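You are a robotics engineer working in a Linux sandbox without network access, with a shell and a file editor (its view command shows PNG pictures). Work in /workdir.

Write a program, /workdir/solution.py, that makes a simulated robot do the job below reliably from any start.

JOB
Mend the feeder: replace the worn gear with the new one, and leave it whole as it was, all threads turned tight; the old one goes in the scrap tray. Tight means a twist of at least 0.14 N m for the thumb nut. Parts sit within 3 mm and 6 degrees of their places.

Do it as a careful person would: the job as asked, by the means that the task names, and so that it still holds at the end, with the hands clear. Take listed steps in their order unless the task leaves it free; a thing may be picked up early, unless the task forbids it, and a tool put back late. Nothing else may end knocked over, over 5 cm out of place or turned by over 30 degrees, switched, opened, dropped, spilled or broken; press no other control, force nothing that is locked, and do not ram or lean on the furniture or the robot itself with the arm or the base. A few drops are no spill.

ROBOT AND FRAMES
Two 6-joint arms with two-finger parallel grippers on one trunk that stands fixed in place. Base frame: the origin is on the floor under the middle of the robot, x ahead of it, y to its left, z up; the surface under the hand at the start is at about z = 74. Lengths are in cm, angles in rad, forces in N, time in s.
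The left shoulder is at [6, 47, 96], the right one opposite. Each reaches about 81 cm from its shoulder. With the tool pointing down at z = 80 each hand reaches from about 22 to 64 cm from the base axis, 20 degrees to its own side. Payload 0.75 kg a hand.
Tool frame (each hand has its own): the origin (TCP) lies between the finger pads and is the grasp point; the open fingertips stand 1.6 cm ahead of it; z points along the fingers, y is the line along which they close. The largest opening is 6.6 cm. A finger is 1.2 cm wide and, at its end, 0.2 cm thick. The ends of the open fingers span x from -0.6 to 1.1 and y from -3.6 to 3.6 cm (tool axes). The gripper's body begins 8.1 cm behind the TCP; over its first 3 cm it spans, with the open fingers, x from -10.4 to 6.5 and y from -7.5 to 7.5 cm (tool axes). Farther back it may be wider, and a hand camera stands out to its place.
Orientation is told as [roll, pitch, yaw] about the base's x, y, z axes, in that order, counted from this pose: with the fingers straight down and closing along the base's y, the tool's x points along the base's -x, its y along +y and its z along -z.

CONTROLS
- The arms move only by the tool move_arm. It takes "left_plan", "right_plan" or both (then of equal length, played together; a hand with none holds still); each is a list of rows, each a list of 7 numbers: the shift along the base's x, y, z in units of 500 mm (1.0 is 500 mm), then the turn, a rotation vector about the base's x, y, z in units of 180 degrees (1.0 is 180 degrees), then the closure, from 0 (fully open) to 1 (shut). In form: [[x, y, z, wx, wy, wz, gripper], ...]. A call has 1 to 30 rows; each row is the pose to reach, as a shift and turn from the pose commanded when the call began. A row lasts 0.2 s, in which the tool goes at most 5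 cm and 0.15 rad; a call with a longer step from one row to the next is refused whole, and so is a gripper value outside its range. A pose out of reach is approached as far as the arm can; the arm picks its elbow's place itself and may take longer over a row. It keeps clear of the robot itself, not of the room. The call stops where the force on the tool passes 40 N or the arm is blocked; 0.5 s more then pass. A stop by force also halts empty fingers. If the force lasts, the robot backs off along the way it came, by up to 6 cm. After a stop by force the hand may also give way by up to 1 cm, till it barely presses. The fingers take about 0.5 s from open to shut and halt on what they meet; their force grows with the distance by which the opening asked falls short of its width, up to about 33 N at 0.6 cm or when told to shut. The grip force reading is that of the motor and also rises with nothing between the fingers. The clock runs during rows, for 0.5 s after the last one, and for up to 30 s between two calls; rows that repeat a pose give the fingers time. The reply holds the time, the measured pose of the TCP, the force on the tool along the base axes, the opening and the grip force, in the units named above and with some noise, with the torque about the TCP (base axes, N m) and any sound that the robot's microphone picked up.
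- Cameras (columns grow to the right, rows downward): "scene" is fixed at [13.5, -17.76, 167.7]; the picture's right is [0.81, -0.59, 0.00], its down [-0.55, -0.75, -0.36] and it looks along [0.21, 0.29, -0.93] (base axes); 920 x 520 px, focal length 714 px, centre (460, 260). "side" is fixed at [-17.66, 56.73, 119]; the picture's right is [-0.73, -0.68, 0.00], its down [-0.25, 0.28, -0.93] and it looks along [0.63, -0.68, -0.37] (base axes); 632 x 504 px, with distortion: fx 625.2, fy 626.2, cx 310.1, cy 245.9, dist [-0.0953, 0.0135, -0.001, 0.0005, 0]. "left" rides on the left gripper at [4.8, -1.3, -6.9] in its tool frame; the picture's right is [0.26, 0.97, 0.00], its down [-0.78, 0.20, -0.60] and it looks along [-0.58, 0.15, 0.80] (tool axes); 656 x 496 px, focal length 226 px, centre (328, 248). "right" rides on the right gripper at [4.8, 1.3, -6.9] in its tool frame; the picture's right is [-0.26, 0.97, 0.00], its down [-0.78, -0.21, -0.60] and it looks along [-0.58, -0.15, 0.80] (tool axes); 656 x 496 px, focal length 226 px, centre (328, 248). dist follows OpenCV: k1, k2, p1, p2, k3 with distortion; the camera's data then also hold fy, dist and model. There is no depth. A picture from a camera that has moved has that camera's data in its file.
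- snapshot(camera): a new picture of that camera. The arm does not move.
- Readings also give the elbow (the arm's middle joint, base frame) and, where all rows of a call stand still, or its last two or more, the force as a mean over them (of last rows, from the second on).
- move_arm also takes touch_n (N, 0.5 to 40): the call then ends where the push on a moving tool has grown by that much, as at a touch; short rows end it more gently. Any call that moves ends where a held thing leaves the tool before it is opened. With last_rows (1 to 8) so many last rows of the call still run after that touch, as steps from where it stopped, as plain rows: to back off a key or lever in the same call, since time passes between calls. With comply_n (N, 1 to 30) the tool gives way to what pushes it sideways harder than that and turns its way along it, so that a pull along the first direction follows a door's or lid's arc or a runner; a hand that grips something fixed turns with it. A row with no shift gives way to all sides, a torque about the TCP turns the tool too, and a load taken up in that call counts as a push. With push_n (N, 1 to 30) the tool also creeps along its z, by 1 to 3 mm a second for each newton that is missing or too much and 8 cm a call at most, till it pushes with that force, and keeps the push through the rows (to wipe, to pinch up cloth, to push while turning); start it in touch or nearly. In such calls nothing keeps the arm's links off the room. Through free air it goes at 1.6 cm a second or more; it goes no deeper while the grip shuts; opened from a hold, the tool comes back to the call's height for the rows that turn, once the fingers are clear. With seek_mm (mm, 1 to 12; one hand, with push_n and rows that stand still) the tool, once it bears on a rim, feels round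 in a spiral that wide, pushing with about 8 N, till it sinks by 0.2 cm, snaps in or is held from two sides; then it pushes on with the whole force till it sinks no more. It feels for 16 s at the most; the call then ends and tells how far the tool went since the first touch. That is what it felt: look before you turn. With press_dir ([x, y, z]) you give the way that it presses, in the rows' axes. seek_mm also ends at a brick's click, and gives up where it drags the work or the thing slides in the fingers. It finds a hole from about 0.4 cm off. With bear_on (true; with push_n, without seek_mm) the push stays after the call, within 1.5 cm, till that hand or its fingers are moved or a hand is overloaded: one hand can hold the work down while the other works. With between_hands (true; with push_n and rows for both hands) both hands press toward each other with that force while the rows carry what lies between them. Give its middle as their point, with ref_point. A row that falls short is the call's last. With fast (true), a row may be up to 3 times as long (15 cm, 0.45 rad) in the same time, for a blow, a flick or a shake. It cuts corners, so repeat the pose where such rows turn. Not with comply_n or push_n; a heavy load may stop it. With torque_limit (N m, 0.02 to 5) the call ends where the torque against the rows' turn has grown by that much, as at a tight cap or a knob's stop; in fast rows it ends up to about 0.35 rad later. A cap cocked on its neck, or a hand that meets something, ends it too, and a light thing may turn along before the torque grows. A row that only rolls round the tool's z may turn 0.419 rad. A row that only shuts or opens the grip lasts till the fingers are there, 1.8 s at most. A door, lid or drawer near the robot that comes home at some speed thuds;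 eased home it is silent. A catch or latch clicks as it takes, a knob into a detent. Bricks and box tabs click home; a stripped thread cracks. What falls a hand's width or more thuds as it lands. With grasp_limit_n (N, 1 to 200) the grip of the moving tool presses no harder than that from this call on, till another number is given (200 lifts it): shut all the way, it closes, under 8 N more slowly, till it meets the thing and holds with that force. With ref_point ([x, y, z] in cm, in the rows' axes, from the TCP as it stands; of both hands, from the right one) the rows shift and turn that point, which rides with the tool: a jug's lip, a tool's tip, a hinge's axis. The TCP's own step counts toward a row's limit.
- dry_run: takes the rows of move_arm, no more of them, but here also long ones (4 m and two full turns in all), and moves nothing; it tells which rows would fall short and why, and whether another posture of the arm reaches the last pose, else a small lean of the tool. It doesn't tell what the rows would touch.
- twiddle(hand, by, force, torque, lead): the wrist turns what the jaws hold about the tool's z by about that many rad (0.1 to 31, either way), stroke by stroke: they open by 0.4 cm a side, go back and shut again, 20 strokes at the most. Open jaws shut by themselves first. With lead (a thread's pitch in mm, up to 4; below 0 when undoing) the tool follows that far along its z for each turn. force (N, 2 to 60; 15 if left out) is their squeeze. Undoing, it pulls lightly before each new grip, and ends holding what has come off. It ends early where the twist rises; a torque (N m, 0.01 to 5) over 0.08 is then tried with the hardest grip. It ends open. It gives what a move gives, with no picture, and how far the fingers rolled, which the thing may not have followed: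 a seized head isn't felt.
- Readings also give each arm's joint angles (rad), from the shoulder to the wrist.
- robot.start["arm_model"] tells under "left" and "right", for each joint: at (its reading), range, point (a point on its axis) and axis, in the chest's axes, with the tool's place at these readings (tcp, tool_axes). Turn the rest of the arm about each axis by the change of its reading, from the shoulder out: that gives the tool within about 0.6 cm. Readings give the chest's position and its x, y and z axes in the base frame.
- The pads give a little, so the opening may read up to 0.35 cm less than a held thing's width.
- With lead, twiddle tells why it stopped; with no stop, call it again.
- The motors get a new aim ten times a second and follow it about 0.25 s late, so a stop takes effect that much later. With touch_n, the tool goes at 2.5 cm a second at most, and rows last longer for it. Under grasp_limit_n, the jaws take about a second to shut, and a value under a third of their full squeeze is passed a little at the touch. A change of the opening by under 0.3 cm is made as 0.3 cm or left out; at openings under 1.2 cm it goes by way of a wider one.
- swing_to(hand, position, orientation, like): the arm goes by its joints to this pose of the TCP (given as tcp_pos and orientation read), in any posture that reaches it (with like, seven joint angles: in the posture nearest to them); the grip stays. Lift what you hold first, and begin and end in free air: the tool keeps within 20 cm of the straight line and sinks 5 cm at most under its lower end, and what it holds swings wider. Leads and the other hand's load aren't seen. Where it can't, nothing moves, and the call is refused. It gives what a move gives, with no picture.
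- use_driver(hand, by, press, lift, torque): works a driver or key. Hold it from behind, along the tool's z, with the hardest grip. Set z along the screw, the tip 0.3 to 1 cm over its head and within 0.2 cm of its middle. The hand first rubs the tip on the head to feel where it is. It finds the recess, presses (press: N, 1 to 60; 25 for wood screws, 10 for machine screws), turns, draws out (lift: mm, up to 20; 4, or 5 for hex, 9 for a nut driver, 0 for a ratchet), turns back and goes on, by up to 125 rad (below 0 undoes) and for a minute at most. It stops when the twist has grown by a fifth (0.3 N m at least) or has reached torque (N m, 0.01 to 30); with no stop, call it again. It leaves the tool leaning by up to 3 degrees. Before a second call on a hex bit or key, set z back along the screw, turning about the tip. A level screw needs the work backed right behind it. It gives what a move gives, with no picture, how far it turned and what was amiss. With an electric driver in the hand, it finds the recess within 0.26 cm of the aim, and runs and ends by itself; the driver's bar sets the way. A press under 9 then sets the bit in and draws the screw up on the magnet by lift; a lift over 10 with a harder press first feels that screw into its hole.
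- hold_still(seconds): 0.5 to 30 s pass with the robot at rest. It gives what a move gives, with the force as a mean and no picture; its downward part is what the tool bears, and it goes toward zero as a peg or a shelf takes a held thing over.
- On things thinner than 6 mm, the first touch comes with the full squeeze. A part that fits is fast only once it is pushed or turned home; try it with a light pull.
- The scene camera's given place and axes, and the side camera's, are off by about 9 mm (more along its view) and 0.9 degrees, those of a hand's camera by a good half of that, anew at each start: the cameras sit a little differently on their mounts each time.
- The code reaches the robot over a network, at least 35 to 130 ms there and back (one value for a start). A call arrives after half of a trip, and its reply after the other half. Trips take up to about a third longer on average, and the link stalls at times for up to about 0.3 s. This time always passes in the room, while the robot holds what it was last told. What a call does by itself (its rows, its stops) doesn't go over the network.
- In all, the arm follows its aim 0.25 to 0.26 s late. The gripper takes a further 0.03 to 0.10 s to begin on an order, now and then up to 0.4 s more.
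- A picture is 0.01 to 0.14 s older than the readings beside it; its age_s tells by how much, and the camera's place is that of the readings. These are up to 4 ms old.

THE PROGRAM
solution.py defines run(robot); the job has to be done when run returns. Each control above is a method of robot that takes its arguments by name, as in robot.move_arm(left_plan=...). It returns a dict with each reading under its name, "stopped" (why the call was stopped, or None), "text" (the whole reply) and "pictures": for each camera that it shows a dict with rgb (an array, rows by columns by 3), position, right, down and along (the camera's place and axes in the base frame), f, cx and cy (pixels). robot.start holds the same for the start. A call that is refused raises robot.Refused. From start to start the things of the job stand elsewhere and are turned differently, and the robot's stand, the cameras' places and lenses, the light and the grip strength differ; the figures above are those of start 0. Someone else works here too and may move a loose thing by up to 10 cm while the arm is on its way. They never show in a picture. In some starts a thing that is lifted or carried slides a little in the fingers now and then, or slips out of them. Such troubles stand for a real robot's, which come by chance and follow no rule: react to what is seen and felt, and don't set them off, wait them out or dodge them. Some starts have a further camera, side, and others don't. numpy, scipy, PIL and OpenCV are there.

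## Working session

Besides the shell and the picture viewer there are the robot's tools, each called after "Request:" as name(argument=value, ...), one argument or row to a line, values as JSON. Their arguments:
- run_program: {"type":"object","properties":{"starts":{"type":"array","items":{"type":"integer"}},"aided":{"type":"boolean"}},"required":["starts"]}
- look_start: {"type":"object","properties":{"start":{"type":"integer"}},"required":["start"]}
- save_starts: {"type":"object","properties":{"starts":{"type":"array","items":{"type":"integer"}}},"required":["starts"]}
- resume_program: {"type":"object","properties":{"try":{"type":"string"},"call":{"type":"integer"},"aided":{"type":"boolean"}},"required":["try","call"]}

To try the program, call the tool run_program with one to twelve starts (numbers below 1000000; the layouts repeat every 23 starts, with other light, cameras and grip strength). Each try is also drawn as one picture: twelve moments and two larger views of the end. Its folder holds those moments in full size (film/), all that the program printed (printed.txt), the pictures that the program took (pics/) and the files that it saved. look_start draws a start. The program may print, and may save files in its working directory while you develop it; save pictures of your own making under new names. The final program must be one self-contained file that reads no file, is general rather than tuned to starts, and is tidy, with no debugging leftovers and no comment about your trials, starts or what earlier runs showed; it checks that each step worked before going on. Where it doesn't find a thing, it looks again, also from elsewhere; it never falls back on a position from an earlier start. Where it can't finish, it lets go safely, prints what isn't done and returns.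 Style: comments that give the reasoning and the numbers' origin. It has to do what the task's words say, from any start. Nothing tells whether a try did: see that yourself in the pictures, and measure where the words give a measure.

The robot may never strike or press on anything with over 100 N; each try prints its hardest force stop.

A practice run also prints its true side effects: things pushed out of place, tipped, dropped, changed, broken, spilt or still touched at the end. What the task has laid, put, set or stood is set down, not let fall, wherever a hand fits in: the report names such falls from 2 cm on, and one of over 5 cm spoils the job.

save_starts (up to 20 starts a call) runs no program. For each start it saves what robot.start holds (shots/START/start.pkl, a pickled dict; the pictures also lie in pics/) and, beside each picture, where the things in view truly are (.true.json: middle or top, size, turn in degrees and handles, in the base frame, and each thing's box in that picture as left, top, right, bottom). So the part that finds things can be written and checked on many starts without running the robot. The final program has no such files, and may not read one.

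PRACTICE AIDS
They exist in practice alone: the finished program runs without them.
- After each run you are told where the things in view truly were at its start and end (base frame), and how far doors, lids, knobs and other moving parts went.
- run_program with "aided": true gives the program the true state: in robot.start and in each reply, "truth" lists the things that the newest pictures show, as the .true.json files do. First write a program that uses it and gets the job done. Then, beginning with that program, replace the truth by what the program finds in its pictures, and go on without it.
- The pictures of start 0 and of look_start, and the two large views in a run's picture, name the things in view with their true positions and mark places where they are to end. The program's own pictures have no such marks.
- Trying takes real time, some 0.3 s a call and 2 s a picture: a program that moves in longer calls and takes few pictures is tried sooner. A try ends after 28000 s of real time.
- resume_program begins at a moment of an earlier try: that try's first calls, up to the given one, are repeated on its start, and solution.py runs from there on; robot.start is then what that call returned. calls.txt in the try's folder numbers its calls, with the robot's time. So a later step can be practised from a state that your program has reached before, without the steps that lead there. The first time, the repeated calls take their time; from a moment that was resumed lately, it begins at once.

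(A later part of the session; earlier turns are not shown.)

```bash
cd /workdir; wc -l src/*; cat src/00_dbg.py src/10_geometry.py src/20_models.py
```

```text
   49 src/00_dbg.py
  147 src/10_geometry.py
   75 src/20_models.py
  241 src/30_vision.py
   39 src/35_bench.py
  395 src/40_hand.py
  602 src/50_job.py
 1548 total
import pickle as _pk, numpy as _np
_np.set_printoptions(precision=2, suppress=True, linewidth=200)
_LOGF = open('log.txt', 'w') if __name__ != '__main__' and not globals().get('OFFLINE') else None
def LOG(*a):
    s = ' '.join(f'{x:.2f}' if isinstance(x, (float, _np.floating)) else str(x) for x in a)
    if _LOGF: _LOGF.write(s + '\n'); _LOGF.flush()
    else: print(s)
_N = [0]; _J = {}
NAMES = dict(wheel='feed wheel', nut='thumb nut', cover='feeder cover', worn='worn gear', new='new gear', tray='scrap tray')
def TRUE(rep, name):
    for t in rep.get('truth', []):
        if t['name'] == name: return t
def KEEP(tag, view, hand=None, **kw):
    _N[0] += 1; job = _J['job']
    d = dict(jpg=cv2.imencode('.png', view.rgb.astype('u1'))[1], f=view.f, centre=view.centre, cam=(view.pose.p, view.pose.R), truth=_J.get('truth'))
    if getattr(job, 'feeder', None) is not None:
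        d.update(F=(job.feeder.p, job.feeder.R), on=list(job.mounted), loose={k: (v.p, v.R) for k, v in job.loose.items()})
    if hand is not None:
        d.update(side=hand.side, tool=(hand.pose.p, hand.pose.R), width=hand.width, held=hand.held, q=hand.q, error=hand.error,
                 grip=None if hand.grip is None else (hand.grip.p, hand.grip.R))
    for k, v in kw.items(): d[k] = (v.p, v.R) if hasattr(v, 'R') else v
    _pk.dump(d, open(f'k{_N[0]:03d}_{tag}.pkl', 'wb'))
    LOG(f'PIC k{_N[0]:03d}_{tag}')
def TRUTH(name, pose):
    t = TRUE(dict(truth=_J.get('truth') or []), NAMES[name]); job = _J['job']
    if t and 'centre' in t and 'F0' in _J:
        h = dict(wheel=.8, nut=.69, cover=.4, worn=.99, new=.99)[name]
        c = _np.array(t['centre']) - _J['F0']
        LOG('      TRUE', name, c - [0, 0, h], 'est-true', pose @ [0, 0, h] - job.feeder.p - c, 'yaw', t['yaw'], 'tilt', t['tilt'], 'est tilt', pose.tilt / DEG)
class SPY:
    def __init__(self, robot):
        self.robot, self.start, self.Refused, self.n = robot, robot.start, robot.Refused, 0
        t = TRUE(robot.start, 'feed wheel')
        if t: _J['F0'] = _np.array([round(t['centre'][0]), round(t['centre'][1]), 74.0])
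    def __getattr__(self, name):
        def call(**kw):
            r = getattr(self.robot, name)(**kw); self.n += 1; _J['n'] = self.n
            if name == 'snapshot': _J['truth'] = r.get('truth')
            return r
        return call
def NOTE(hand, reply):
    x = [l for l in reply['text'].split('\n') if l.strip() and not l.startswith(('left', 'right', 'chest', 'time', 'stops so far'))]
    if x or reply['stopped']: LOG('NOTE', _J.get('n'), hand.side, reply['stopped'], x)
def STATE(hand, tag, goal=None):
    P = hand.pose @ hand.grip if hand.held else hand.pose @ Pose([0, 0, TIP], TOOL_DOWN)
    LOG(tag, f"#{_J.get('n')}", 'p', P.p - _J['job'].feeder.p, 'off', '' if goal is None else (P.p - goal @ hand.point)[:2], 'lean', (P.R[:2, 2] / DEG).round(1), f'B {hand.bearing:.1f}', 'F', hand.force[:2].round().astype(int),
        'tw', hand.twist, 'w', hand.width, 'q2', hand.q[2], 'lead', ((hand.command - hand.q) * 1000).round().astype(int))
def FAULT(name):
    return _J.get('fault', {}).get(name, _np.zeros(3))
import copy
import re
from collections import Counter, namedtuple
from functools import partial
from operator import attrgetter, itemgetter

import cv2
import numpy as np
from scipy.ndimage import distance_transform_edt
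from scipy.spatial import ConvexHull
from scipy.spatial.transform import Rotation

DEG = np.pi / 180
UP = np.array([0.0, 0.0, 1.0])


# ---------------------------------------------------------------- geometry

def turn(vector):
    return Rotation.from_rotvec(np.array(vector, float)).as_matrix()


def length(vector):
    return float(np.linalg.norm(vector))


def unit(vector):
    return np.asarray(vector, float) / max(length(vector), 1e-9)


def beyond(vector, band):
    """What is left of a vector when it is shortened by `band`."""
    return unit(vector) * max(length(vector) - band, 0)


def wrap(angle, period=2 * np.pi):
    return (angle + period / 2) % period - period / 2


def turn_onto(a, b):
    """The least rotation that takes direction a to direction b."""
    axis = np.cross(a, b)
    return turn(unit(axis) * np.arctan2(length(axis), np.dot(a, b)))


class Pose:
    """A rigid placement. A twist is (shift, rotation vector about the pose's own origin)."""

    def __init__(self, p=(0, 0, 0), R=np.eye(3)):
        self.p, self.R = np.array(p, float), np.array(R, float)

    def __matmul__(self, other):
        if isinstance(other, Pose):
            return Pose(self.R @ other.p + self.p, self.R @ other.R)
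        return np.asarray(other, float) @ self.R.T + self.p

    def inv(self):
        return Pose(-self.R.T @ self.p, self.R.T)

    def plus(self, twist):
        return Pose(self.p + twist[:3], turn(twist[3:]) @ self.R)

    def minus(self, other):
        return np.r_[self.p - other.p, Rotation.from_matrix(self.R @ other.R.T).as_rotvec()]

    def shifted(self, shift):
        return Pose(self.p + shift, self.R)

    def turned(self, R, point):
        """Rotated by R about a point that is given in the pose's own frame."""
        return Pose(self @ point - R @ self.R @ point, R @ self.R)

    @property
    def yaw(self):
        return np.arctan2(-self.R[0, 1], self.R[1, 1])

    @property
    def tilt(self):
        return np.arccos(np.clip(self.R[2, 2], -1, 1))


def angle_between(a, b):
    return np.arccos(np.clip(unit(a) @ unit(b), -1, 1))


def upright(p, yaw=0.0):
    return Pose(p, turn(UP * yaw))


TOOL_DOWN = np.diag([-1.0, 1.0, -1.0])     # the pose from which orientations are counted


def pointing_down(p, yaw=0.0):
    return Pose(p, turn(UP * yaw) @ TOOL_DOWN)


class Solid:
    """A convex piece of one stuff. Only outlines of pieces that are `sharp` are fitted."""

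    def __init__(self, stuff, points, sharp=True):
        self.stuff, self.points, self.sharp = stuff, np.array(points, float), sharp
        faces = ConvexHull(self.points).equations
        self.faces = faces[np.unique(faces.round(4), axis=0, return_index=True)[1]]

    def entry(self, origin, rays):
        """How far along each ray the piece is met; inf where it is missed."""
        slope = rays @ self.faces[:, :3].T
        slope[slope == 0] = 1e-12
        t = -(self.faces[:, :3] @ origin + self.faces[:, 3]) / slope
        near = np.where(slope < 0, t, -np.inf).max(1)
        far = np.where(slope > 0, t, np.inf).min(1)
        return np.where((near < far) & (near > 0), near, np.inf)

    def gap(self, points):
        """How far the nearest of these points is from the piece, at least."""
        return (points @ self.faces[:, :3].T + self.faces[:, 3]).max(1).min()


class Ring:
    """A level rim that shows within an outline, of a hole or a top face; it may have twelve lobes this high."""

    def __init__(self, radius, z, y=0.0, lobes=0.0):
        self.centre, self.radius, self.lobes = np.array([0.0, y, z]), radius, lobes

    def points(self, count, lobed):
        a = np.linspace(0, 2 * np.pi, count, endpoint=False)
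        radii = self.radius + lobed * self.lobes * np.cos(12 * a)
        return self.centre + radii[:, None] * np.c_[np.cos(a), np.sin(a), 0 * a]


def box(x, y, z, chamfer=0.0):
    """Corners of a box; x, y, z are ranges, or half sizes where they are single numbers."""
    spans = [(-s, s) if np.isscalar(s) else s for s in (x, y, z)]
    points = []
    for ends in np.ndindex(2, 2, 2):
        corner = np.array([span[end] for span, end in zip(spans, ends)], float)
        inward = chamfer * (1 - 2 * np.array(ends))
        points += [corner + inward * (1 - axis) for axis in np.eye(3)] if chamfer else [corner]
    return points


def lathe(profile, x=0.0, y=0.0, sides=24):
    """Corners of a round piece with a profile of (radius, z); the facets straddle the circle."""
    a = np.arange(sides) * 2 * np.pi / sides
    grow = 1 + (np.pi / sides) ** 2 / 3
    return np.concatenate([np.c_[x + grow * r * np.cos(a), y + grow * r * np.sin(a), np.full(sides, z)]
                           for r, z in profile])


# ---------------------------------------------------------------- the things
# Sizes are in cm, measured in close pictures. Each body has its origin in the middle of its foot.
# The feeder's origin is on its shaft; the stud for the nut is on its -y side.

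BENCH = 74.0
FLOOR = 0.4     # of the tray and of the dish, over the bench
POST = 3.3      # from the shaft to the two posts that bear the cover
TIP = 1.6       # the fingertips stand this far ahead of the TCP

FRAME = [Solid('blue', box(3.2, 3.2, (0, 2.1), 0.27)),
         Solid('blue', box(1.17, 5.41, (0, 0.41))),
         Solid('motor', box(2.0, 2.0, (2.1, 4.4), 0.2), sharp=False),
         Solid('red', box(2.285, 4.185, (4.4, 4.99), 0.125)),
         Solid('red', lathe([(0.56, 5), (0.56, 7.19)], y=POST, sides=16)),
         Solid('red', lathe([(0.56, 5), (0.56, 7.19)], y=-POST, sides=16)),
         Solid('lever', box((-4.49, 1.5), (2.06, 2.64), (5.15, 5.5))),
         Solid('idler', lathe([(0.65, 5.2), (0.65, 6.3)], y=1.9, sides=12), sharp=False),
         Solid('tube', box((1.2, 3.6), (0.7, 1.5), (5.0, 5.9)), sharp=False),
         Solid('steel', lathe([(0.25, 5.0), (0.25, 9.15), (0.1, 9.45)], sides=12), sharp=False),
         Solid('steel', lathe([(0.24, 7.2), (0.24, 8.77), (0.1, 8.97)], y=-POST, sides=12), sharp=False),
         Solid('steel', lathe([(0.24, 7.2), (0.24, 7.7), (0.1, 7.9)], y=POST, sides=12), sharp=False)]

MODEL = dict(
    wheel=[Solid('white', lathe([(1.55, 0), (1.55, 0.9)])),
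           Solid('white', lathe([(1.46, 0.9), (1.46, 1.42), (1.28, 1.6)]))],
    nut=[Solid('metal', lathe([(0.6, 0), (0.6, 0.42)]), sharp=False),
         Solid('metal', lathe([(1.06, 0.42), (1.06, 1.4)])), Ring(0.345, 1.4), Ring(1.015, 1.4, lobes=0.05)],
    cover=[Solid('yellow', box(1.7, 4.2, (0, 0.8)))] + [Ring(0.295, 0.8, y) for y in (-POST, 0, POST)],
    worn=[Solid('iron', lathe([(1.015, 0), (1.015, 0.88)])), Solid('iron', lathe([(0.795, 0.88), (0.795, 1.98)]))],
    new=[Solid('brass', lathe([(1.0, 0.05), (1.0, 0.88)])),
         Solid('brass', lathe([(0.795, 0.88), (0.795, 1.95), (0.765, 2.0)])), Ring(0.344, 2.0), Ring(0.765, 2.0)],
    tray=[Solid('red', box(5, 5, (0, FLOOR)))]
    + [Solid('red', box((4.6, 5), 5, (0, 2.2)) @ turn(UP * k * np.pi / 2)) for k in range(4)])

# seat: where the part's foot belongs on the feeder. entry: the tip of the pin that it goes on.
# rests: the height at which it lies when merely put on. tips: the fingertips' height over its foot.
# width: what the fingers read on it. opening: room for them round it, short of the feeder's pieces.
Part = namedtuple('Part', 'title seat entry rests tips width opening')
PARTS = dict(wheel=Part('feed wheel', (0, 0, 8.4), 9.45, 8.5, 0.3, 3.07, 4.4),
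             nut=Part('thumb nut', (0, -POST, 8.0), 8.97, 8.5, 0.5, 2.05, 3.2),
             cover=Part('cover', (0, 0, 7.2), 9.45, 7.2, 0.15, 3.32, 4.8),
             worn=Part('worn gear', (0, 0, 5.0), 9.45, 5.0, 1.3, 1.48, 2.6),
             new=Part('new gear', (0, 0, 5.0), 9.45, 5.0, 1.3, 1.48, 2.8))


def solids(model):
    return [piece for piece in model if isinstance(piece, Solid)]


def middle_of(model):
    return np.mean([piece.points.mean(0) for piece in solids(model)], axis=0)


def fingers(opening):
    """Both fingers in the tool frame: the wedge at each tip, and the bulge behind it."""
    h, pieces = opening / 2, []
    for side in (1, -1):
        tip = [(x, h + y, TIP) for x in (-0.164, 0.825) for y in (0.002, 0.169)]
        back = [(-1.068, h + 0.245, -1), (1.52, h + 0.169, -1), (1.349, h + 1.303, -1), (-1.068, h + 1.303, -1)]
        rest = back + [(x, h + y, -5) for x in (-2.5, 2.4) for y in (0.3, 3.6)] + [(1.8, h + 3.0, -2.6)]
        pieces += [Solid('finger', np.array(tip + back) * [1, side, 1]),
                   Solid('finger', np.array(rest) * [1, side, 1], sharp=False)]
    return pieces


def gripper_points(opening):
    """Points on what may strike things: the fingers' backs, the camera, and the gripper body's face."""
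    points = [(x, y, -8.1) for x in np.linspace(-10.4, 6.5, 12) for y in np.linspace(-7.5, 7.5, 11)]
    points += [(x, y, -5.4) for x in (3, 5, 7) for y in np.linspace(-3.3, 3.3, 5)]
    for back in np.linspace(0, 7, 11):
        y = opening / 2 + np.interp(back, [0, 2.6, 4.2, 6.6], [0.17, 1.3, 3.0, 3.6])
        points += [(0.3 + x * (0.5 + 0.3 * back), side * y, TIP - back) for x in (-1, 0, 1) for side in (-1, 1)]
    return np.array(points)
```

```bash
cd /workdir; cat src/30_vision.py src/35_bench.py
```

```text
# ---------------------------------------------------------------- pictures

def ramp(value, zero, one):
    return np.clip((value - zero) / (one - zero), 0, 1)


def tint(rgb):
    """Blueness, greenness and log brightness: shade changes only the last."""
    r, g, b = np.moveaxis(rgb, -1, 0)
    total = r + g + b + 1
    return np.stack([(b - r) / total, (2 * g - r - b) / total, np.log(total)], -1)


class View:
    """A picture, and where its camera is believed to be (axes: right, down, along).

    `slopes` are its colour gradients; `colours` tell from 0 to 1 how much a pixel looks like each
    stuff that has a colour of its own. Grey and white things are known by their edges alone.
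    """

    def __init__(self, picture):
        self.rgb = np.asarray(picture['rgb'], np.float32)
        self.f, self.centre = picture['f'], np.array([picture['cx'], picture['cy']]) - 0.5
        axes = np.array([picture['right'], picture['down'], picture['along']], float).T
        self.pose = Pose(picture['position'], Rotation.from_matrix(axes).as_matrix())
        self.size = np.array(self.rgb.shape[1::-1])
        self.smooth = cv2.GaussianBlur(self.rgb, (0, 0), 1.0)
        self.slopes = [cv2.Sobel(self.smooth, -1, *way, ksize=1, scale=0.5) for way in ((1, 0), (0, 1))]
        r, g, b = np.moveaxis(self.smooth, -1, 0)
        total = r + g + b + 20
        self.colours = dict(
            yellow=ramp((g - b) / total, 0.03, 0.10) * ramp(g / (r + 1), 0.55, 0.68),
            red=ramp((r - g) / total, 0.08, 0.20) * ramp(g / (r + 1), 0.66, 0.52),
            blue=ramp((b - r) / total, 0.17, 0.28),
            brass=ramp((r - b) / total, 0.05, 0.14) * ramp(g / (r + 1), 0.45, 0.58),
            finger=ramp(self.smooth.max(-1), 85, 50))

    def project(self, points):
        q = self.pose.inv() @ points
        return self.centre + self.f * q[..., :2] / np.maximum(q[..., 2:], 0.5)

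    def rays(self, pixels):
        xy = (np.asarray(pixels) - self.centre) / self.f
        return np.concatenate([xy, np.ones_like(xy[..., :1])], -1) @ self.pose.R.T

    def onto_level(self, point, z):
        """Where the line of sight through a point has this height."""
        ray = point - self.pose.p
        return self.pose.p + ray * (z - self.pose.p[2]) / min(ray[2], -1e-3)

    def inside(self, pixels, margin=5):
        return ((pixels > margin) & (pixels < self.size - 1 - margin)).all(-1)

    def covered(self, bodies):
        """The pixels that these bodies take up, and two more all round."""
        mask = np.zeros(self.rgb.shape[:2], np.uint8)
        for model, pose in bodies:
            for piece in solids(model):
                if piece.points[:, 2].max() > FLOOR or piece.stuff == 'finger':
                    cv2.fillConvexPoly(mask, cv2.convexHull(self.project(pose @ piece.points).round().astype(np.int32)), 1)
        return cv2.dilate(mask, np.ones((5, 5))) > 0

    def without(self, bodies):
        """The same view, with the edges and colours of these bodies wiped out."""
        view, keep = copy.copy(self), ~self.covered(bodies)
        view.slopes = [slope * keep[..., None] for slope in self.slopes]
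        view.colours = {stuff: colour * keep for stuff, colour in self.colours.items()}
        return view


class Outline:
    """The points of a body's outline that a view shows, with their normals in the picture.

    The outline of a convex piece is the hull of its projected corners. A point counts where
    the piece is the nearest thing just inside the line and other stuff lies just outside it.
    `others` are (model, pose) of whatever may hide the body or stand behind it. A `fine` outline
    has its points 3 px apart, not 5; from close by it shows the nut's lobes, and leaves out its
    flank, which is a mirror.
    """

    def __init__(self, view, model, pose, others=(), fine=True):
        own = solids(model)
        scene = [(piece, pose) for piece in own] + [(piece, at) for other, at in others for piece in solids(other)]
        stuffs = np.array([piece.stuff for piece, _ in scene] + ['air'])
        scale = view.f / length(pose.p - view.pose.p)
        step, close = 3.0 if fine else 5.0, fine and scale > 13
        found = [self.of_solid(view, piece, pose, step, k) for k, piece in enumerate(own)
                 if piece.sharp and not (close and piece.stuff == 'metal')]
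        found += [self.of_ring(view, piece, pose, max(10, int(2 * np.pi * piece.radius * scale / step)), close)
                  for piece in model if isinstance(piece, Ring) and piece.radius * scale > 3]
        owner, points, normals = (np.concatenate(column) for column in zip(*found))
        pixels = view.project(pose @ points)
        rays = view.rays(np.concatenate([pixels + s * normals for s in (-1.6, -0.3, 0.3, 1.6)]))
        depth = np.array([piece.entry(at.inv() @ view.pose.p, rays @ at.R) for piece, at in scene])
        nearest = depth.min(0).reshape(4, -1)
        first = np.where(np.isfinite(nearest), depth.argmin(0).reshape(4, -1), -1)
        edge = ((stuffs[first[0]] == stuffs[owner]) & (first[1] == owner) & (stuffs[first[2]] == stuffs[first[3]])
                & (stuffs[first[2]] != stuffs[owner]) & (stuffs[first[2]] != 'finger'))
        own_depth = (view.pose.inv() @ (pose @ points))[:, 2]
        ring = (owner < 0) & (first[1] < len(own)) & (nearest.min(0) > own_depth - 0.25)
        keep = np.where(owner < 0, ring, edge) & view.inside(pixels)
        self.points, self.pixels, self.normals = points[keep], pixels[keep], normals[keep]
        self.stuff = np.where(owner < 0, 'ring', stuffs[owner])[keep]

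    @staticmethod
    def of_solid(view, solid, pose, step, index):
        corners = view.project(pose @ solid.points)
        a = cv2.convexHull(corners.astype(np.float32), returnPoints=False)[:, 0]
        b = np.roll(a, -1)
        sides = corners[b] - corners[a]
        lengths = np.linalg.norm(sides, axis=1) + 1e-9
        ends = np.r_[0, np.cumsum(lengths)]
        along = np.arange(step / 2, ends[-1], np.clip(step, ends[-1] / 400, ends[-1] / 16))
        k = np.searchsorted(ends, along, side='right') - 1
        share = ((along - ends[k]) / lengths[k])[:, None]
        normals = sides[k][:, ::-1] * [1, -1] / lengths[k, None]
        normals *= np.sign(((corners[a[k]] - corners.mean(0)) * normals).sum(1))[:, None]
        points = solid.points[a[k]] * (1 - share) + solid.points[b[k]] * share
        return np.full(len(k), index), points, normals

    @staticmethod
    def of_ring(view, ring, pose, count, lobed):
        points = ring.points(4 * count, lobed)
        pixels = view.project(pose @ points)
        tangents = np.roll(pixels, -1, 0) - np.roll(pixels, 1, 0)
        normals = tangents[:, ::-1] * [1, -1] / (np.linalg.norm(tangents, axis=1, keepdims=True) + 1e-9)
        normals *= np.sign(((pixels - pixels.mean(0)) * normals).sum(1))[:, None]
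        return np.full(count, -1), points[::4], normals[::4]

    def edges(self, view, reach):
        """The colour step nearest to each point along its normal: offset (px), and whether there is one."""
        s = np.arange(-reach - 1.5, reach + 1.51, 0.5)
        profile = 0
        for aside in (-1, 0, 1):
            at = self.pixels + aside * self.normals[:, ::-1] * [1, -1]
            at = (at[:, None] + s[:, None] * self.normals[:, None]).astype(np.float32)
            profile = profile + cv2.remap(view.rgb, at[..., 0], at[..., 1], cv2.INTER_CUBIC,
                                          borderMode=cv2.BORDER_REPLICATE) / 3
        step, s = np.linalg.norm(profile[:, 3:] - profile[:, :-3], axis=2), s[:-3] + 0.75
        peak = (step[:, 1:-1] >= step[:, :-2]) & (step[:, 1:-1] > step[:, 2:]) & (step[:, 1:-1] > 12)
        merit = peak * np.minimum(step[:, 1:-1], 60) * np.exp(-0.5 * (s[1:-1] / reach) ** 2)
        i, j = np.arange(len(step)), merit.argmax(1) + 1
        before, here, after = step[i, j - 1], step[i, j], step[i, j + 1]
        return s[j] + 0.25 * (before - after) / np.minimum(before - 2 * here + after, -1e-3), peak.any(1)

    def match(self, view, reach, outward=0.0):
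        """How well the outline fits at each shift of up to `reach` px: colour steps across it,
        and the stuff's own colour inside but not outside. Edges of 14 levels a pixel count in full."""
        def around(image, pixel):
            return cv2.getRectSubPix(image, (2 * reach + 1,) * 2, tuple(pixel))

        score = np.zeros((2 * reach + 1,) * 2)
        for pixel, normal, stuff in zip(self.pixels + outward * self.normals, self.normals, self.stuff):
            across = cv2.addWeighted(around(view.slopes[0], pixel), normal[0], around(view.slopes[1], pixel), normal[1], 0)
            step = np.minimum(np.sqrt(np.einsum('ijk,ijk->ij', across, across)) / 14, 1)
            if stuff in view.colours:
                colour = view.colours[stuff]
                step = 0.4 * step + 0.6 * (around(colour, pixel - 2.2 * normal) - around(colour, pixel + 2.2 * normal))
            score += step
        return score / max(len(self.pixels), 8)


def search(view, model, poses, others, reach):
    """The best of these poses when each may slide across the view by `reach` px, and its score."""
    best = (-1.0, poses[0])
    for pose in poses:
        score = Outline(view, model, pose, others, fine=False).match(view, reach)
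        v, u = np.unravel_index(score.argmax(), score.shape)
        if score[v, u] > best[0]:
            middle = pose @ middle_of(model)
            ray = view.rays(view.project(middle) + [u - reach, v - reach])
            swing = Pose(R=turn_onto(middle - view.pose.p, ray))
            best = (score[v, u], Pose(view.pose.p) @ swing @ Pose(-view.pose.p) @ pose)
    return best[1], best[0]


class Fit:
    """A body's pose, drawn onto the edges in a view by robust least squares.

    `expected` and `spread` (a twist's standard deviations, or their covariance) hold what the
    picture leaves open. `share` is the part of the outline that found an edge within a pixel,
    `weight` what the picture tells about the twist (an inverse covariance).
    """

    def __init__(self, view, model, start, expected, spread, others=(), reaches=(4, 3, 2, 1.5)):
        spread = np.asarray(spread, float)
        prior = np.linalg.inv(spread if spread.ndim == 2 else np.diag(spread ** 2))
        self.pose, self.share, self.count, self.weight = start, 0.0, 0, np.zeros((6, 6))
        for reach in reaches:
            outline = Outline(view, model, self.pose, others)
            if len(outline.points) < 8:
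                self.share = 0.0
                return
            offsets, there = outline.edges(view, reach)
            edges = outline.pixels + offsets[:, None] * outline.normals

            def misses(pose):
                return ((view.project(pose @ outline.points) - edges) * outline.normals).sum(1)

            for _ in range(4):
                miss = misses(self.pose)
                slope = np.array([misses(self.pose.plus(e)) - miss for e in 1e-4 * np.eye(6)]).T / 1e-4
                # Neighbouring points err alike, so each counts as good to one pixel only.
                weights = there / (1 + (miss / (0.4 * reach)) ** 2)
                self.weight = slope.T @ (weights[:, None] * slope)
                pull = slope.T @ (weights * miss) + prior @ self.pose.minus(expected)
                self.pose = self.pose.plus(-np.linalg.solve(self.weight + prior, pull))
            good = there & (np.abs(misses(self.pose)) < 1.0)
            self.share, self.count = good.mean(), int(good.sum())


def fit_part(view, name, starts, expected, spread, others):
    """The best fit of a part from these starts. The nut is tried at three turns within the pitch of its lobes."""
    spins = [upright([0, 0, 0], angle * DEG) for angle in ((0, -10, 10) if name == 'nut' else (0,))]
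    return max((Fit(view, MODEL[name], start @ spin, expected @ spin, spread, others) for start in starts for spin in spins),
               key=attrgetter('share'))


def scan(view, bench, model, rests, others, floor=0.0):
    """Every place on the bench where a body may be lying in one of these poses, as (merit, pose).

    The bench is gone over in tiles small enough for the outline to stay alike. The merit is the
    outline's match, less half the match 5 px farther out, which is high only amid clutter.
    """
    wiped, middle, found = view.without(others), middle_of(model), []
    step = max(int((view.pose.p[2] - BENCH) / 8 / Bench.CELL), 1)
    for tile in Bench.GRID[::step, ::step][bench.outside[::step, ::step] < 0.7 * step * Bench.CELL]:
        if not view.inside(view.project(tile)):
            continue
        reach = int(0.6 * step * Bench.CELL * view.f / length(tile - view.pose.p)) + 2
        pose, score = search(wiped, model, [Pose(tile) @ rest for rest in rests], (), reach)
        rest = min(rests, key=lambda rest: length(pose.minus(rest)[3:]))
        pose = rest.shifted(view.onto_level(pose @ middle, BENCH + floor + (rest @ middle)[2]) - rest @ middle)
        if score > 0.4 and bench.top[bench.cell(pose.p)]:
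            pose = Fit(view, model, pose, pose, [1, 1, 0.02, 0.005, 0.005, 0.2], others).pose
            outline = Outline(view, model, pose, others)
            merit = outline.match(wiped, 1).max() - 0.5 * max(outline.match(wiped, 0, outward=5).max(), 0)
            found.append((merit, pose))
    return found


class Bench:
    """The bench top as one view shows it, laid out in square cells.

    `bare` is where the bench's own colour shows. `top` also takes in whatever is narrower than
    16 cm, so the things of the job lie within it, and the leaflet with its drawings does not.
    """

    CELL = 0.25
    GRID = np.stack(np.meshgrid(np.arange(10, 80, CELL), np.arange(-50, 50, CELL), [BENCH], indexing='ij'), -1)[:, :, 0]

    def __init__(self, view):
        pixels = view.project(self.GRID).astype(np.float32)
        flat = cv2.remap(view.smooth, pixels[..., 0], pixels[..., 1], cv2.INTER_LINEAR)
        # The hands' common working area is mostly bare. The bench's tint varies by 0.015 across it,
        # and is 0.04 or more from that of grey and white things.
        working = (np.abs(self.GRID[..., :2] - [40, 5]) < [10, 20]).all(-1) & view.inside(pixels)
        self.colour = np.median(tint(flat[working]), axis=0)
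        bare = (np.abs(tint(flat) - self.colour) < [0.03, 0.025, 0.45]).all(-1).astype(np.uint8)
        pieces = cv2.connectedComponents(cv2.morphologyEx(bare, cv2.MORPH_OPEN, self.disc(1)))[1]
        self.bare = pieces == np.bincount(pieces[working])[1:].argmax() + 1
        rim = len(self.disc(16))
        top = cv2.morphologyEx(np.pad(self.bare, rim).astype(np.uint8), cv2.MORPH_CLOSE, self.disc(16))
        self.top = top[rim:-rim, rim:-rim] > 0
        self.room, self.inland, self.outside = (distance_transform_edt(np.pad(mask, 1))[1:-1, 1:-1] * self.CELL
                                                for mask in (self.bare, self.top, ~self.top))

    def disc(self, diameter):
        return cv2.getStructuringElement(cv2.MORPH_ELLIPSE, (int(diameter / self.CELL) | 1,) * 2)

    def cell(self, points):
        index = np.round((np.asarray(points)[..., :2] - self.GRID[0, 0, :2]) / self.CELL).astype(int)
        return tuple(np.clip(index, 0, np.array(self.top.shape) - 1).T)

    def gap(self, points):
        """How far points keep from what borders the top. That is taken to rise at 50 degrees, as the leaflet does."""
        out = self.outside[self.cell(points)] - self.inland[self.cell(points)]
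        return ((points[:, 2] - BENCH) * np.cos(50 * DEG) - out * np.sin(50 * DEG)).min()
```

```bash
cd /workdir; cat src/40_hand.py
```

```text
# ---------------------------------------------------------------- a hand

class Mishap(Exception):
    """A step has not worked, but may when it is begun afresh."""


class Trouble(Exception):
    """The job can't be finished."""


# Command minus reading, per joint (rad): its mean under the arm's own weight, and the friction's
# dead band to either side of that. Measured by stepping the arm to and fro in free air.
SAG = np.array([0.0, -0.023, -0.010, 0.0, 0.0, 0.0])
PLAY = np.array([0.004, 0.016, 0.008, 0.002, 0.003, 0.007])
WRIST = 20.0        # from the TCP back to the wrist's centre
EASY_REACH = 59.3   # from the shoulder to the wrist's centre; the straight arm has 60.5
STRAIGHT = 0.45     # least reading of the elbow, which is straight at 0.21
TRUNK = 26.0        # low down, the robot keeps an upright tool this far ahead of its trunk (dry runs: 25.3)
STROKE = 2.85       # the wrist rolls this far to either side of its middle
OPENING = 6.7       # opening per unit of closure, with the pads just touching at closure 0.99


class Hand:
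    """An arm with its gripper and camera, steered by where the tool truly is.

    The readings are off by joint zero errors, and the camera by its mount. Those are estimated
    (a Kalman filter) from every picture that shows the feeder or the fingers. The state is:
    6 joint offsets, the mount's twist in the tool frame, and a shift of the arm's base.
    """

    def __init__(self, robot, side):
        self.robot, self.side, self.sign = robot, side, 1 if side == 'left' else -1
        model, chest = robot.start['arm_model'][side], np.array(robot.start['chest position'])
        self.joints = [j for j, axis in enumerate(model['axis']) if any(axis)]
        self.zero = np.array(model['at'])[self.joints]
        self.limits = np.array(model['range'])[self.joints] + [0.06, -0.06]
        self.limits[2, 0] = STRAIGHT
        self.axes = [unit(model['axis'][j]) for j in self.joints]
        self.pivots = [chest + model['point'][j] for j in self.joints]
        self.home = Pose(chest + model['tcp'], Rotation.from_matrix(np.array(model['tool_axes']).T).as_matrix())
        self.shoulder = self.pivots[1]
        axes = np.array([[0.2562, 0.9666, 0], [-0.7755, 0.2055, -0.597], [-0.577, 0.153, 0.8023]])
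        axes[[0, 1, 2], [0, 1, 1]] *= self.sign
        self.given_mount = Pose([4.8, -1.3 * self.sign, -6.9], Rotation.from_matrix(axes.T).as_matrix())
        self.forget()
        self.closure, self.held, self.grip, self.heard, self.calibrated = 0.0, None, None, set(), False
        self.q = np.array(robot.start[side + '_joint angles'])[self.joints]
        self.take(robot.start)
        self.command = self.q + SAG / 2
        # A picture's data give the read pose too, but for a fixed offset.
        seen = View(robot.start['pictures'][side]).pose @ self.given_mount.inv()
        self.picture_offset = self.chain(self.q)[0].minus(seen)

    # ---- kinematics

    def chain(self, q):
        """The tool's pose at these joint angles, and its twist per joint."""
        pose, axes, pivots = Pose(), [], []
        for axis, pivot, angle in zip(self.axes, self.pivots, q - self.zero):
            axes.append(pose.R @ axis)
            pivots.append(pose @ pivot)
            R = turn(axis * angle)
            pose = pose @ Pose(pivot - R @ pivot, R)
        pose = pose @ self.home
        return pose, np.r_[np.cross(axes, pose.p - np.array(pivots)).T, np.transpose(axes)]

    def solve(self, pose, q, limits):
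        """Joint angles for a pose. At a joint's limit the place goes first and the tool leans."""
        scale = np.array([1, 1, 1, 1.5, 1.5, 1.5])
        low, high = limits.T
        for _ in range(40):
            at, jacobian = self.chain(q)
            miss, jacobian = scale * pose.minus(at), scale[:, None] * jacobian
            free = np.ones(6, bool)
            for _ in range(2):
                J = jacobian * free
                step = np.linalg.solve(J.T @ J + 1e-3 * np.eye(6), J.T @ miss)
                free &= ~(((q <= low) & (step < 0)) | ((q >= high) & (step > 0)))
            last, q = q, np.clip(q + step * min(1, 0.3 / (np.abs(step).max() + 1e-9)), low, high)
            if np.abs(q - last).max() < 2e-5:
                break
        return q

    def true_pose(self, q, error=None):
        error = self.error if error is None else error
        return self.chain(q + error[:6])[0].shifted(error[12:])

    def angles_for(self, pose, q=None):
        """The readings at which the tool truly has this pose."""
        limits = np.r_[self.limits[:5], [[-np.inf, np.inf]]] + self.error[:6, None]
        q = self.solve(pose.shifted(-self.error[12:]), (self.q if q is None else q) + self.error[:6], limits)
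        q = q - self.error[:6]
        return np.r_[q[:5], np.clip(wrap(q[5]), *self.limits[5])]

    def leaned(self, pose):
        """The pose, leaned about the fingertips till the wrist is within easy reach, and that lean.

        Near the trunk it leans the other way: each 6 degrees let the fingertips come 1 cm closer.
        """
        lean = min(6 * (TRUNK - self.chain(self.angles_for(pose))[0].p[0]), 24) * DEG
        if lean > 0:
            return pose.turned(turn([0, lean, 0]), [0, 0, TIP]), lean
        shoulder = self.shoulder + self.error[12:]
        axis = unit(np.cross(UP, shoulder - pose.p))
        for lean in np.arange(60) * DEG:
            tool = pose.turned(turn(axis * lean), [0, 0, TIP])
            if length(tool @ [0, 0, -WRIST] - shoulder) < EASY_REACH:
                break
        return tool, lean

    def reaches(self, pose):
        return self.leaned(pose)[1] == 0 and abs(self.angles_for(pose)[5]) < STROKE

    def lean_at(self, place):
        return self.leaned(pointing_down(place + UP * (TIP + 1)))[1]

    def camera(self, error=None):
        error = self.error if error is None else error
        return self.true_pose(self.q, error) @ self.given_mount.plus(error[6:12])

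    @property
    def pose(self):
        return self.true_pose(self.q)

    @property
    def point(self):
        """The point of the tool that is steered: the foot of what it holds, or else between the fingertips."""
        return self.grip.p if self.held else np.array([0, 0, TIP])

    def height_at(self, pose):
        return (pose @ self.point)[2] - BENCH

    @property
    def height(self):
        return self.height_at(self.pose)

    # ---- readings and their errors

    def forget(self):
        """Before any picture, the errors are only known by their told size."""
        self.error = np.zeros(15)
        self.doubt = np.diag(np.r_[np.array([2.5, 1, 1, 3, 3, 3]) * DEG, [0.45] * 3, [0.4 * DEG] * 3, 1.5, 1.5, 0.4] ** 2)

    def take(self, reply):
        """Note a reply. The joint readings are coarse; the TCP's reading gives finer angles."""
        def read(name):
            return reply[f'{self.side}_{name}']
        R = Rotation.from_euler('xyz', read('orientation')).as_matrix() @ TOOL_DOWN
        self.moved_to(self.refined(Pose(read('tcp_pos'), R), np.array(read('joint angles'))[self.joints]))
        self.width, self.stopped = read('width'), reply['stopped']
        self.force = np.array(reply.get(self.side + '_mean force', read('wrist_force')))
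        self.twist = -np.array(read('wrist_torque')) @ R[:, 2]      # against turning clockwise
        for line in reply['text'].splitlines():
            if line.startswith('heard'):
                self.heard.update(re.findall('[a-z]+', line))
        self.reply = reply  #dbg
        NOTE(self, reply)  #dbg

    @property
    def bearing(self):
        """The upward force on the tool as the shoulder alone tells it; the elbow's friction drops out."""
        arm = self.chain(self.q)[0] @ [0, 0, -WRIST] - self.shoulder
        return self.force[2] - arm[2] * (self.force[:2] @ arm[:2]) / (arm[:2] @ arm[:2])

    def refined(self, pose, q):
        at, jacobian = self.chain(q)
        J = jacobian / np.r_[[0.01] * 3, [0.001] * 3][:, None]
        miss = pose.minus(at) / np.r_[[0.01] * 3, [0.001] * 3]
        return q + np.linalg.solve(J.T @ J + np.eye(6) / 0.004 ** 2, J.T @ miss)

    def moved_to(self, q):
        """The links bend differently in another posture, so old pictures count for less there."""
        way = length(self.chain(q)[0].p - self.chain(self.q)[0].p) + 3 * abs(q[5] - self.q[5])
        drift = np.r_[np.array([0.01, 0.015, 0.015, 0.03, 0.03, 0.02]) * DEG, np.zeros(6), [0.004] * 3]
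        self.doubt = self.doubt + np.diag(drift ** 2) * way
        self.q = q

    def sensitivity(self, measure):
        now = measure(self.error)
        return np.array([measure(self.error + e).minus(now) for e in 1e-4 * np.eye(15)]).T / 1e-4

    def learn(self, measure, fit, floor):
        """Correct the errors so that measure(errors), a pose, comes to what a fit has found."""
        H = self.sensitivity(measure)
        noise = np.linalg.inv(fit.weight + 1e-6 * np.eye(6)) + np.diag(np.square(floor))
        gain = self.doubt @ H.T @ np.linalg.inv(H @ self.doubt @ H.T + noise)
        self.error = self.error + gain @ fit.pose.minus(measure(self.error))
        self.doubt = (np.eye(15) - gain @ H) @ self.doubt
        self.doubt = (self.doubt + self.doubt.T) / 2

    def look(self):
        view = View(self.robot.snapshot(camera=self.side)['pictures'][self.side])
        self.moved_to(self.refined((view.pose @ self.given_mount.inv()).plus(self.picture_offset), self.q))
        view.pose = self.camera()
        return view

    def in_the_way(self):
        """What rides with the hand and hides things from its camera."""
        riders = [(fingers(self.width), self.pose)]
        return riders + ([(MODEL[self.held], self.pose @ self.grip)] if self.held else [])

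    def see_fingers(self, view):
        """Find the camera's mount from where the fingers show."""
        model, tool, camera = fingers(self.width), self.pose, view.pose
        starts = [tool.shifted(camera.R[:, 2] * d) for d in (-0.8, -0.4, 0, 0.4, 0.8)]
        start, score = search(view, model, starts, (), 36)
        start = Pose(start @ [0, 0, TIP] - tool.R[:, 2] * TIP, tool.R)
        fit = Fit(view, model, start, tool, [0.5] * 3 + [0.4 * DEG] * 3, reaches=(6, 4, 3, 2, 1.5))
        LOG('fingers', self.side, score, fit.share, fit.count, fit.pose.minus(tool))  #dbg
        if fit.share < 0.7:
            return False
        self.learn(lambda e: camera @ self.given_mount.plus(e[6:12]).inv(), fit, [0.02] * 3 + [0.2 * DEG] * 3)
        view.pose = self.camera()
        return True

    def see_fixed(self, view, model, place, others=()):
        """Correct the errors from a body whose place is known."""
        camera, others = view.pose, list(others) + self.in_the_way()

        def shown(error):
            return camera @ self.camera(error).inv() @ place

        H = self.sensitivity(shown)
        spread = 4 * H @ self.doubt @ H.T + np.diag(np.square([0.1] * 3 + [0.5 * DEG] * 3))
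        scale = view.f / length(place.p - camera.p)
        reach = int(np.clip(scale * np.sqrt(np.trace(spread[:3, :3])), 6, 60))
        starts = [place]
        if reach > 15:
            middle = Pose(place.p + 5 * UP)
            starts = [middle @ Pose(unit(middle.p - camera.p) * d, turn(UP * a * DEG)) @ middle.inv() @ place
                      for a in (-7, -3.5, 0, 3.5, 7) for d in (-1, 0, 1)]
        start, score = search(view, model, starts, others, reach)
        fit = Fit(view, model, start, place, spread, others, (6, 5, 4, 3, 2, 1.5) if reach > 15 else (3, 2, 1.5))
        LOG('fixed', self.side, reach, score, fit.share, fit.count, (fit.pose @ [0, 0, 8] - place @ [0, 0, 8]), fit.pose.minus(place)[3:] / DEG)  #dbg
        if fit.share < 0.6 or fit.count < 50:
            return False
        self.learn(shown, fit, [0.01] * 3 + [0.1 * DEG] * 3)
        view.pose = self.camera()
        return True

    def see_held(self, view, others):
        """Find how the held part sits. The pads fix it along y; it may have slid or tipped between them."""
        tool, model, others = self.pose, MODEL[self.held], list(others) + [(fingers(self.width), self.pose)]
        expected, axes = tool @ self.grip, np.kron(np.eye(2), tool.R)
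        tipping = dict(cover=5, new=3).get(self.held, 1.5) * DEG     # the tilt of the other parts hardly shows
        spinning = 5 * DEG if self.held == 'nut' else 1 * DEG
        spread = axes @ np.diag(np.square([0.4, 0.04, 0.25, 1 * DEG, tipping, spinning])) @ axes.T
        fit = fit_part(view, self.held, [expected], expected, spread, others)
        start = search(view, model, [expected.shifted(tool.R[:, 2] * d) for d in (-0.4, 0, 0.4, 0.8)], others, 14)[0]
        moved = fit_part(view, self.held, [start], expected, spread, others)
        LOG('held', self.held, fit.share, fit.count, (tool.inv() @ fit.pose).minus(self.grip) / np.repeat([1, DEG], 3), '|', moved.share, moved.count, (tool.inv() @ moved.pose).minus(self.grip) / np.repeat([1, DEG], 3))  #dbg
        fit = moved if moved.share > fit.share + 0.1 else fit
        if fit.share > 0.45:
            self.grip = tool.inv() @ fit.pose

    # ---- motion

    def ended(self, reply):
        """Note how a move has ended. False if it was stopped, which also moves the command to where the arm is."""
        self.take(reply)
        if self.stopped:
            self.command = self.q.copy()
        if self.held and ('left the tool' in (self.stopped or '') or self.width < 0.6 * PARTS[self.held].width):
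            lost, self.held = self.held, None
            raise Mishap(f'the {PARTS[lost].title} slipped out of the fingers')
        return not self.stopped

    def play(self, rows, **options):
        return self.ended(self.robot.move_arm(**{self.side + '_plan': rows}, **options))

    def send(self, commands):
        """Play joint commands as rows, with more rows put between them where a step is too long."""
        waypoints = [self.chain(self.command)[0]]
        for command in commands:
            last = waypoints[-1]
            twist = self.chain(command)[0].minus(last)
            n = max(1, int(np.ceil(max(length(twist[:3]) / 4.5, length(twist[3:]) / 0.14))))
            waypoints += [last.plus(twist * (i + 1) / n) for i in range(n)]
        for i in range(0, len(waypoints) - 1, 30):
            origin, part = waypoints[i], waypoints[i + 1:i + 31]
            if not self.play([np.r_[pose.minus(origin) / np.repeat([50, np.pi], 3), self.closure].tolist() for pose in part]):
                return False
        self.command = np.array(commands[-1])
        return True

    def swing(self, q):
        """Go to these joint angles. Rows only shift the command; after this it is known exactly."""
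        like = np.zeros(7)
        like[self.joints] = q
        pose = self.chain(q)[0]
        angles = Rotation.from_matrix(pose.R @ TOOL_DOWN).as_euler('xyz')
        reply = self.robot.swing_to(hand=self.side, position=pose.p.tolist(), orientation=angles.tolist(), like=like.tolist())
        self.command = q
        self.ended(reply)

    def travel(self, *poses):
        """Go through free air along straight lines, to within a few millimetres."""
        q, steps = self.q, []
        for pose in poses:
            start, end = q, self.angles_for(pose, q)
            a, b = self.true_pose(start).p, self.true_pose(end).p
            n = max(2, int(np.ceil(max(length(b - a) / 3, np.abs(end - start).max() / 0.12))))
            for share in np.arange(1, n + 1) / n:
                between = start + (end - start) * share
                before, q = q, self.angles_for(Pose(a + (b - a) * share, self.true_pose(between).R), between)
                steps.append(q + SAG + 0.6 * np.clip((q - before) / 0.003, -1, 1) * PLAY)
        if not self.send(steps + steps[-1:]):
            raise Mishap(f'the {self.side} arm was stopped on its way')

    def step(self, goal, rise):
        """Rise by so much (sink, if below 0) while the steered point is brought over its place in `goal`.

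        The wrist has the least friction, so it takes out the last 0.15 cm, and the lean that this
        leaves is put up with to 1 degree. Errors are taken out by 0.6 per step, as joints slip in
        jerks. Where the base or the shoulder has to turn round, its command skips the dead band.
        """
        now, point = self.pose, self.point
        aim = self.true_pose(self.angles_for(goal.shifted(UP * (self.height + rise - self.height_at(goal)))))
        miss, spin = 0.6 * (goal @ point - now @ point)[:2], 0.6 * aim.minus(now)[3:]
        coarse = beyond(miss, 0.6 * 0.15)
        R = turn(np.r_[beyond(spin[:2], 0.6 * DEG), beyond(spin[2:], 0.15 * DEG)])
        way = self.angles_for(now.turned(R, point).shifted(np.r_[coarse, rise])) - self.q
        wrist = self.chain(self.q + self.error[:6])[1][:, 3:5]
        lever = wrist[:3] + np.cross(wrist[3:].T, now.R @ point).T
        way[3:5] += np.linalg.solve(lever[:2], miss - coarse)
        wish = [np.sign(way[0]) * (abs(way[0]) > 0.0007), -np.sign(rise), 0, 0, 0, 0]
        lacking = SAG + 0.6 * PLAY * wish - (self.command - self.q)
        slack = np.where(lacking * wish > 0, lacking, 0)
        rows = max(1, int(abs(rise) / 0.3))
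        done = self.send([self.command + slack + way * (i + 1) / rows for i in range(rows)])
        STATE(self, '   step', goal)  #dbg
        # The shoulder pushes with 0.6 N for each mrad of lead. With far less, the robot has held the rows back.
        if (self.command - self.q)[1] > 0.02 + 0.002 * max(self.bearing, 0):
            LOG('NOTE held back')  #dbg
            self.relax()
            return False
        return done

    def slide(self, goal, pace=0.3, limit=7.0, until=None):
        """Go straight up or down to a pose. False if more than `limit` N resist; free air reads up to 5."""
        way = np.sign(self.height_at(goal) - self.height)
        for _ in range(60):
            rest = way * (self.height_at(goal) - self.height)
            if rest < 0.1 or until in self.heard:
                return True
            if not self.step(goal, way * min(rest, pace)) or -way * self.bearing > limit:
                break
        return False

    def rise(self, by, limit=12.0):
        return self.slide(self.pose.shifted(UP * by), 0.45, limit)

    def settle(self, goal, within=0.07):
        """Take out what is left of the error. Near full stretch a step may overshoot by 0.6 cm in height.

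        Where the height is good, a slight sinking keeps the shoulder's friction one way.
        """
        for attempt in range(12):
            miss = goal @ self.point - self.pose @ self.point
            level = abs(miss[2]) < 0.17 + 0.01 * attempt
            if level and length(miss[:2]) < within + 0.01 * attempt or self.bearing > 8:
                return
            self.step(goal, -0.02 if level else 0.7 * miss[2])

    def feel(self, wide):
        """Let the robot feel round for the hole in a spiral so many mm wide, and push the load down into it."""
        down = self.chain(self.angles_for(self.pose.shifted(-UP)))[0].p - self.chain(self.q)[0].p
        self.play([[0] * 6 + [self.closure]] * 2, push_n=10, seek_mm=wide, press_dir=unit(down).tolist())
        STATE(self, 'felt')  #dbg
        self.relax()

    def relax(self):
        """Put every joint's command in the middle of its dead band: the tool then pushes nowhere."""
        self.swing(self.q + SAG)

    def set_opening(self, width):
        self.closure = float(np.clip(0.99 - width / OPENING, 0, 1))
        self.send([self.command] * 2)

    def roll(self, angle):
        """Turn the last joint alone; more than 0 is anticlockwise from above."""
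        calls = int(np.ceil(abs(angle) / 3))
        for _ in range(calls):
            part = self.sign * angle / calls
            n, axis = int(np.ceil(abs(part) / 0.4)), self.chain(self.command)[1][3:, 5]
            rows = [[0, 0, 0, *(axis * part * (i + 1) / n / np.pi), self.closure] for i in range(n)]
            if not self.play(rows):
                raise Mishap(f'the {self.side} wrist was stopped')
            self.command = self.command + [0, 0, 0, 0, 0, part]

    @property
    def rolled(self):
        return self.sign * self.q[5]
```

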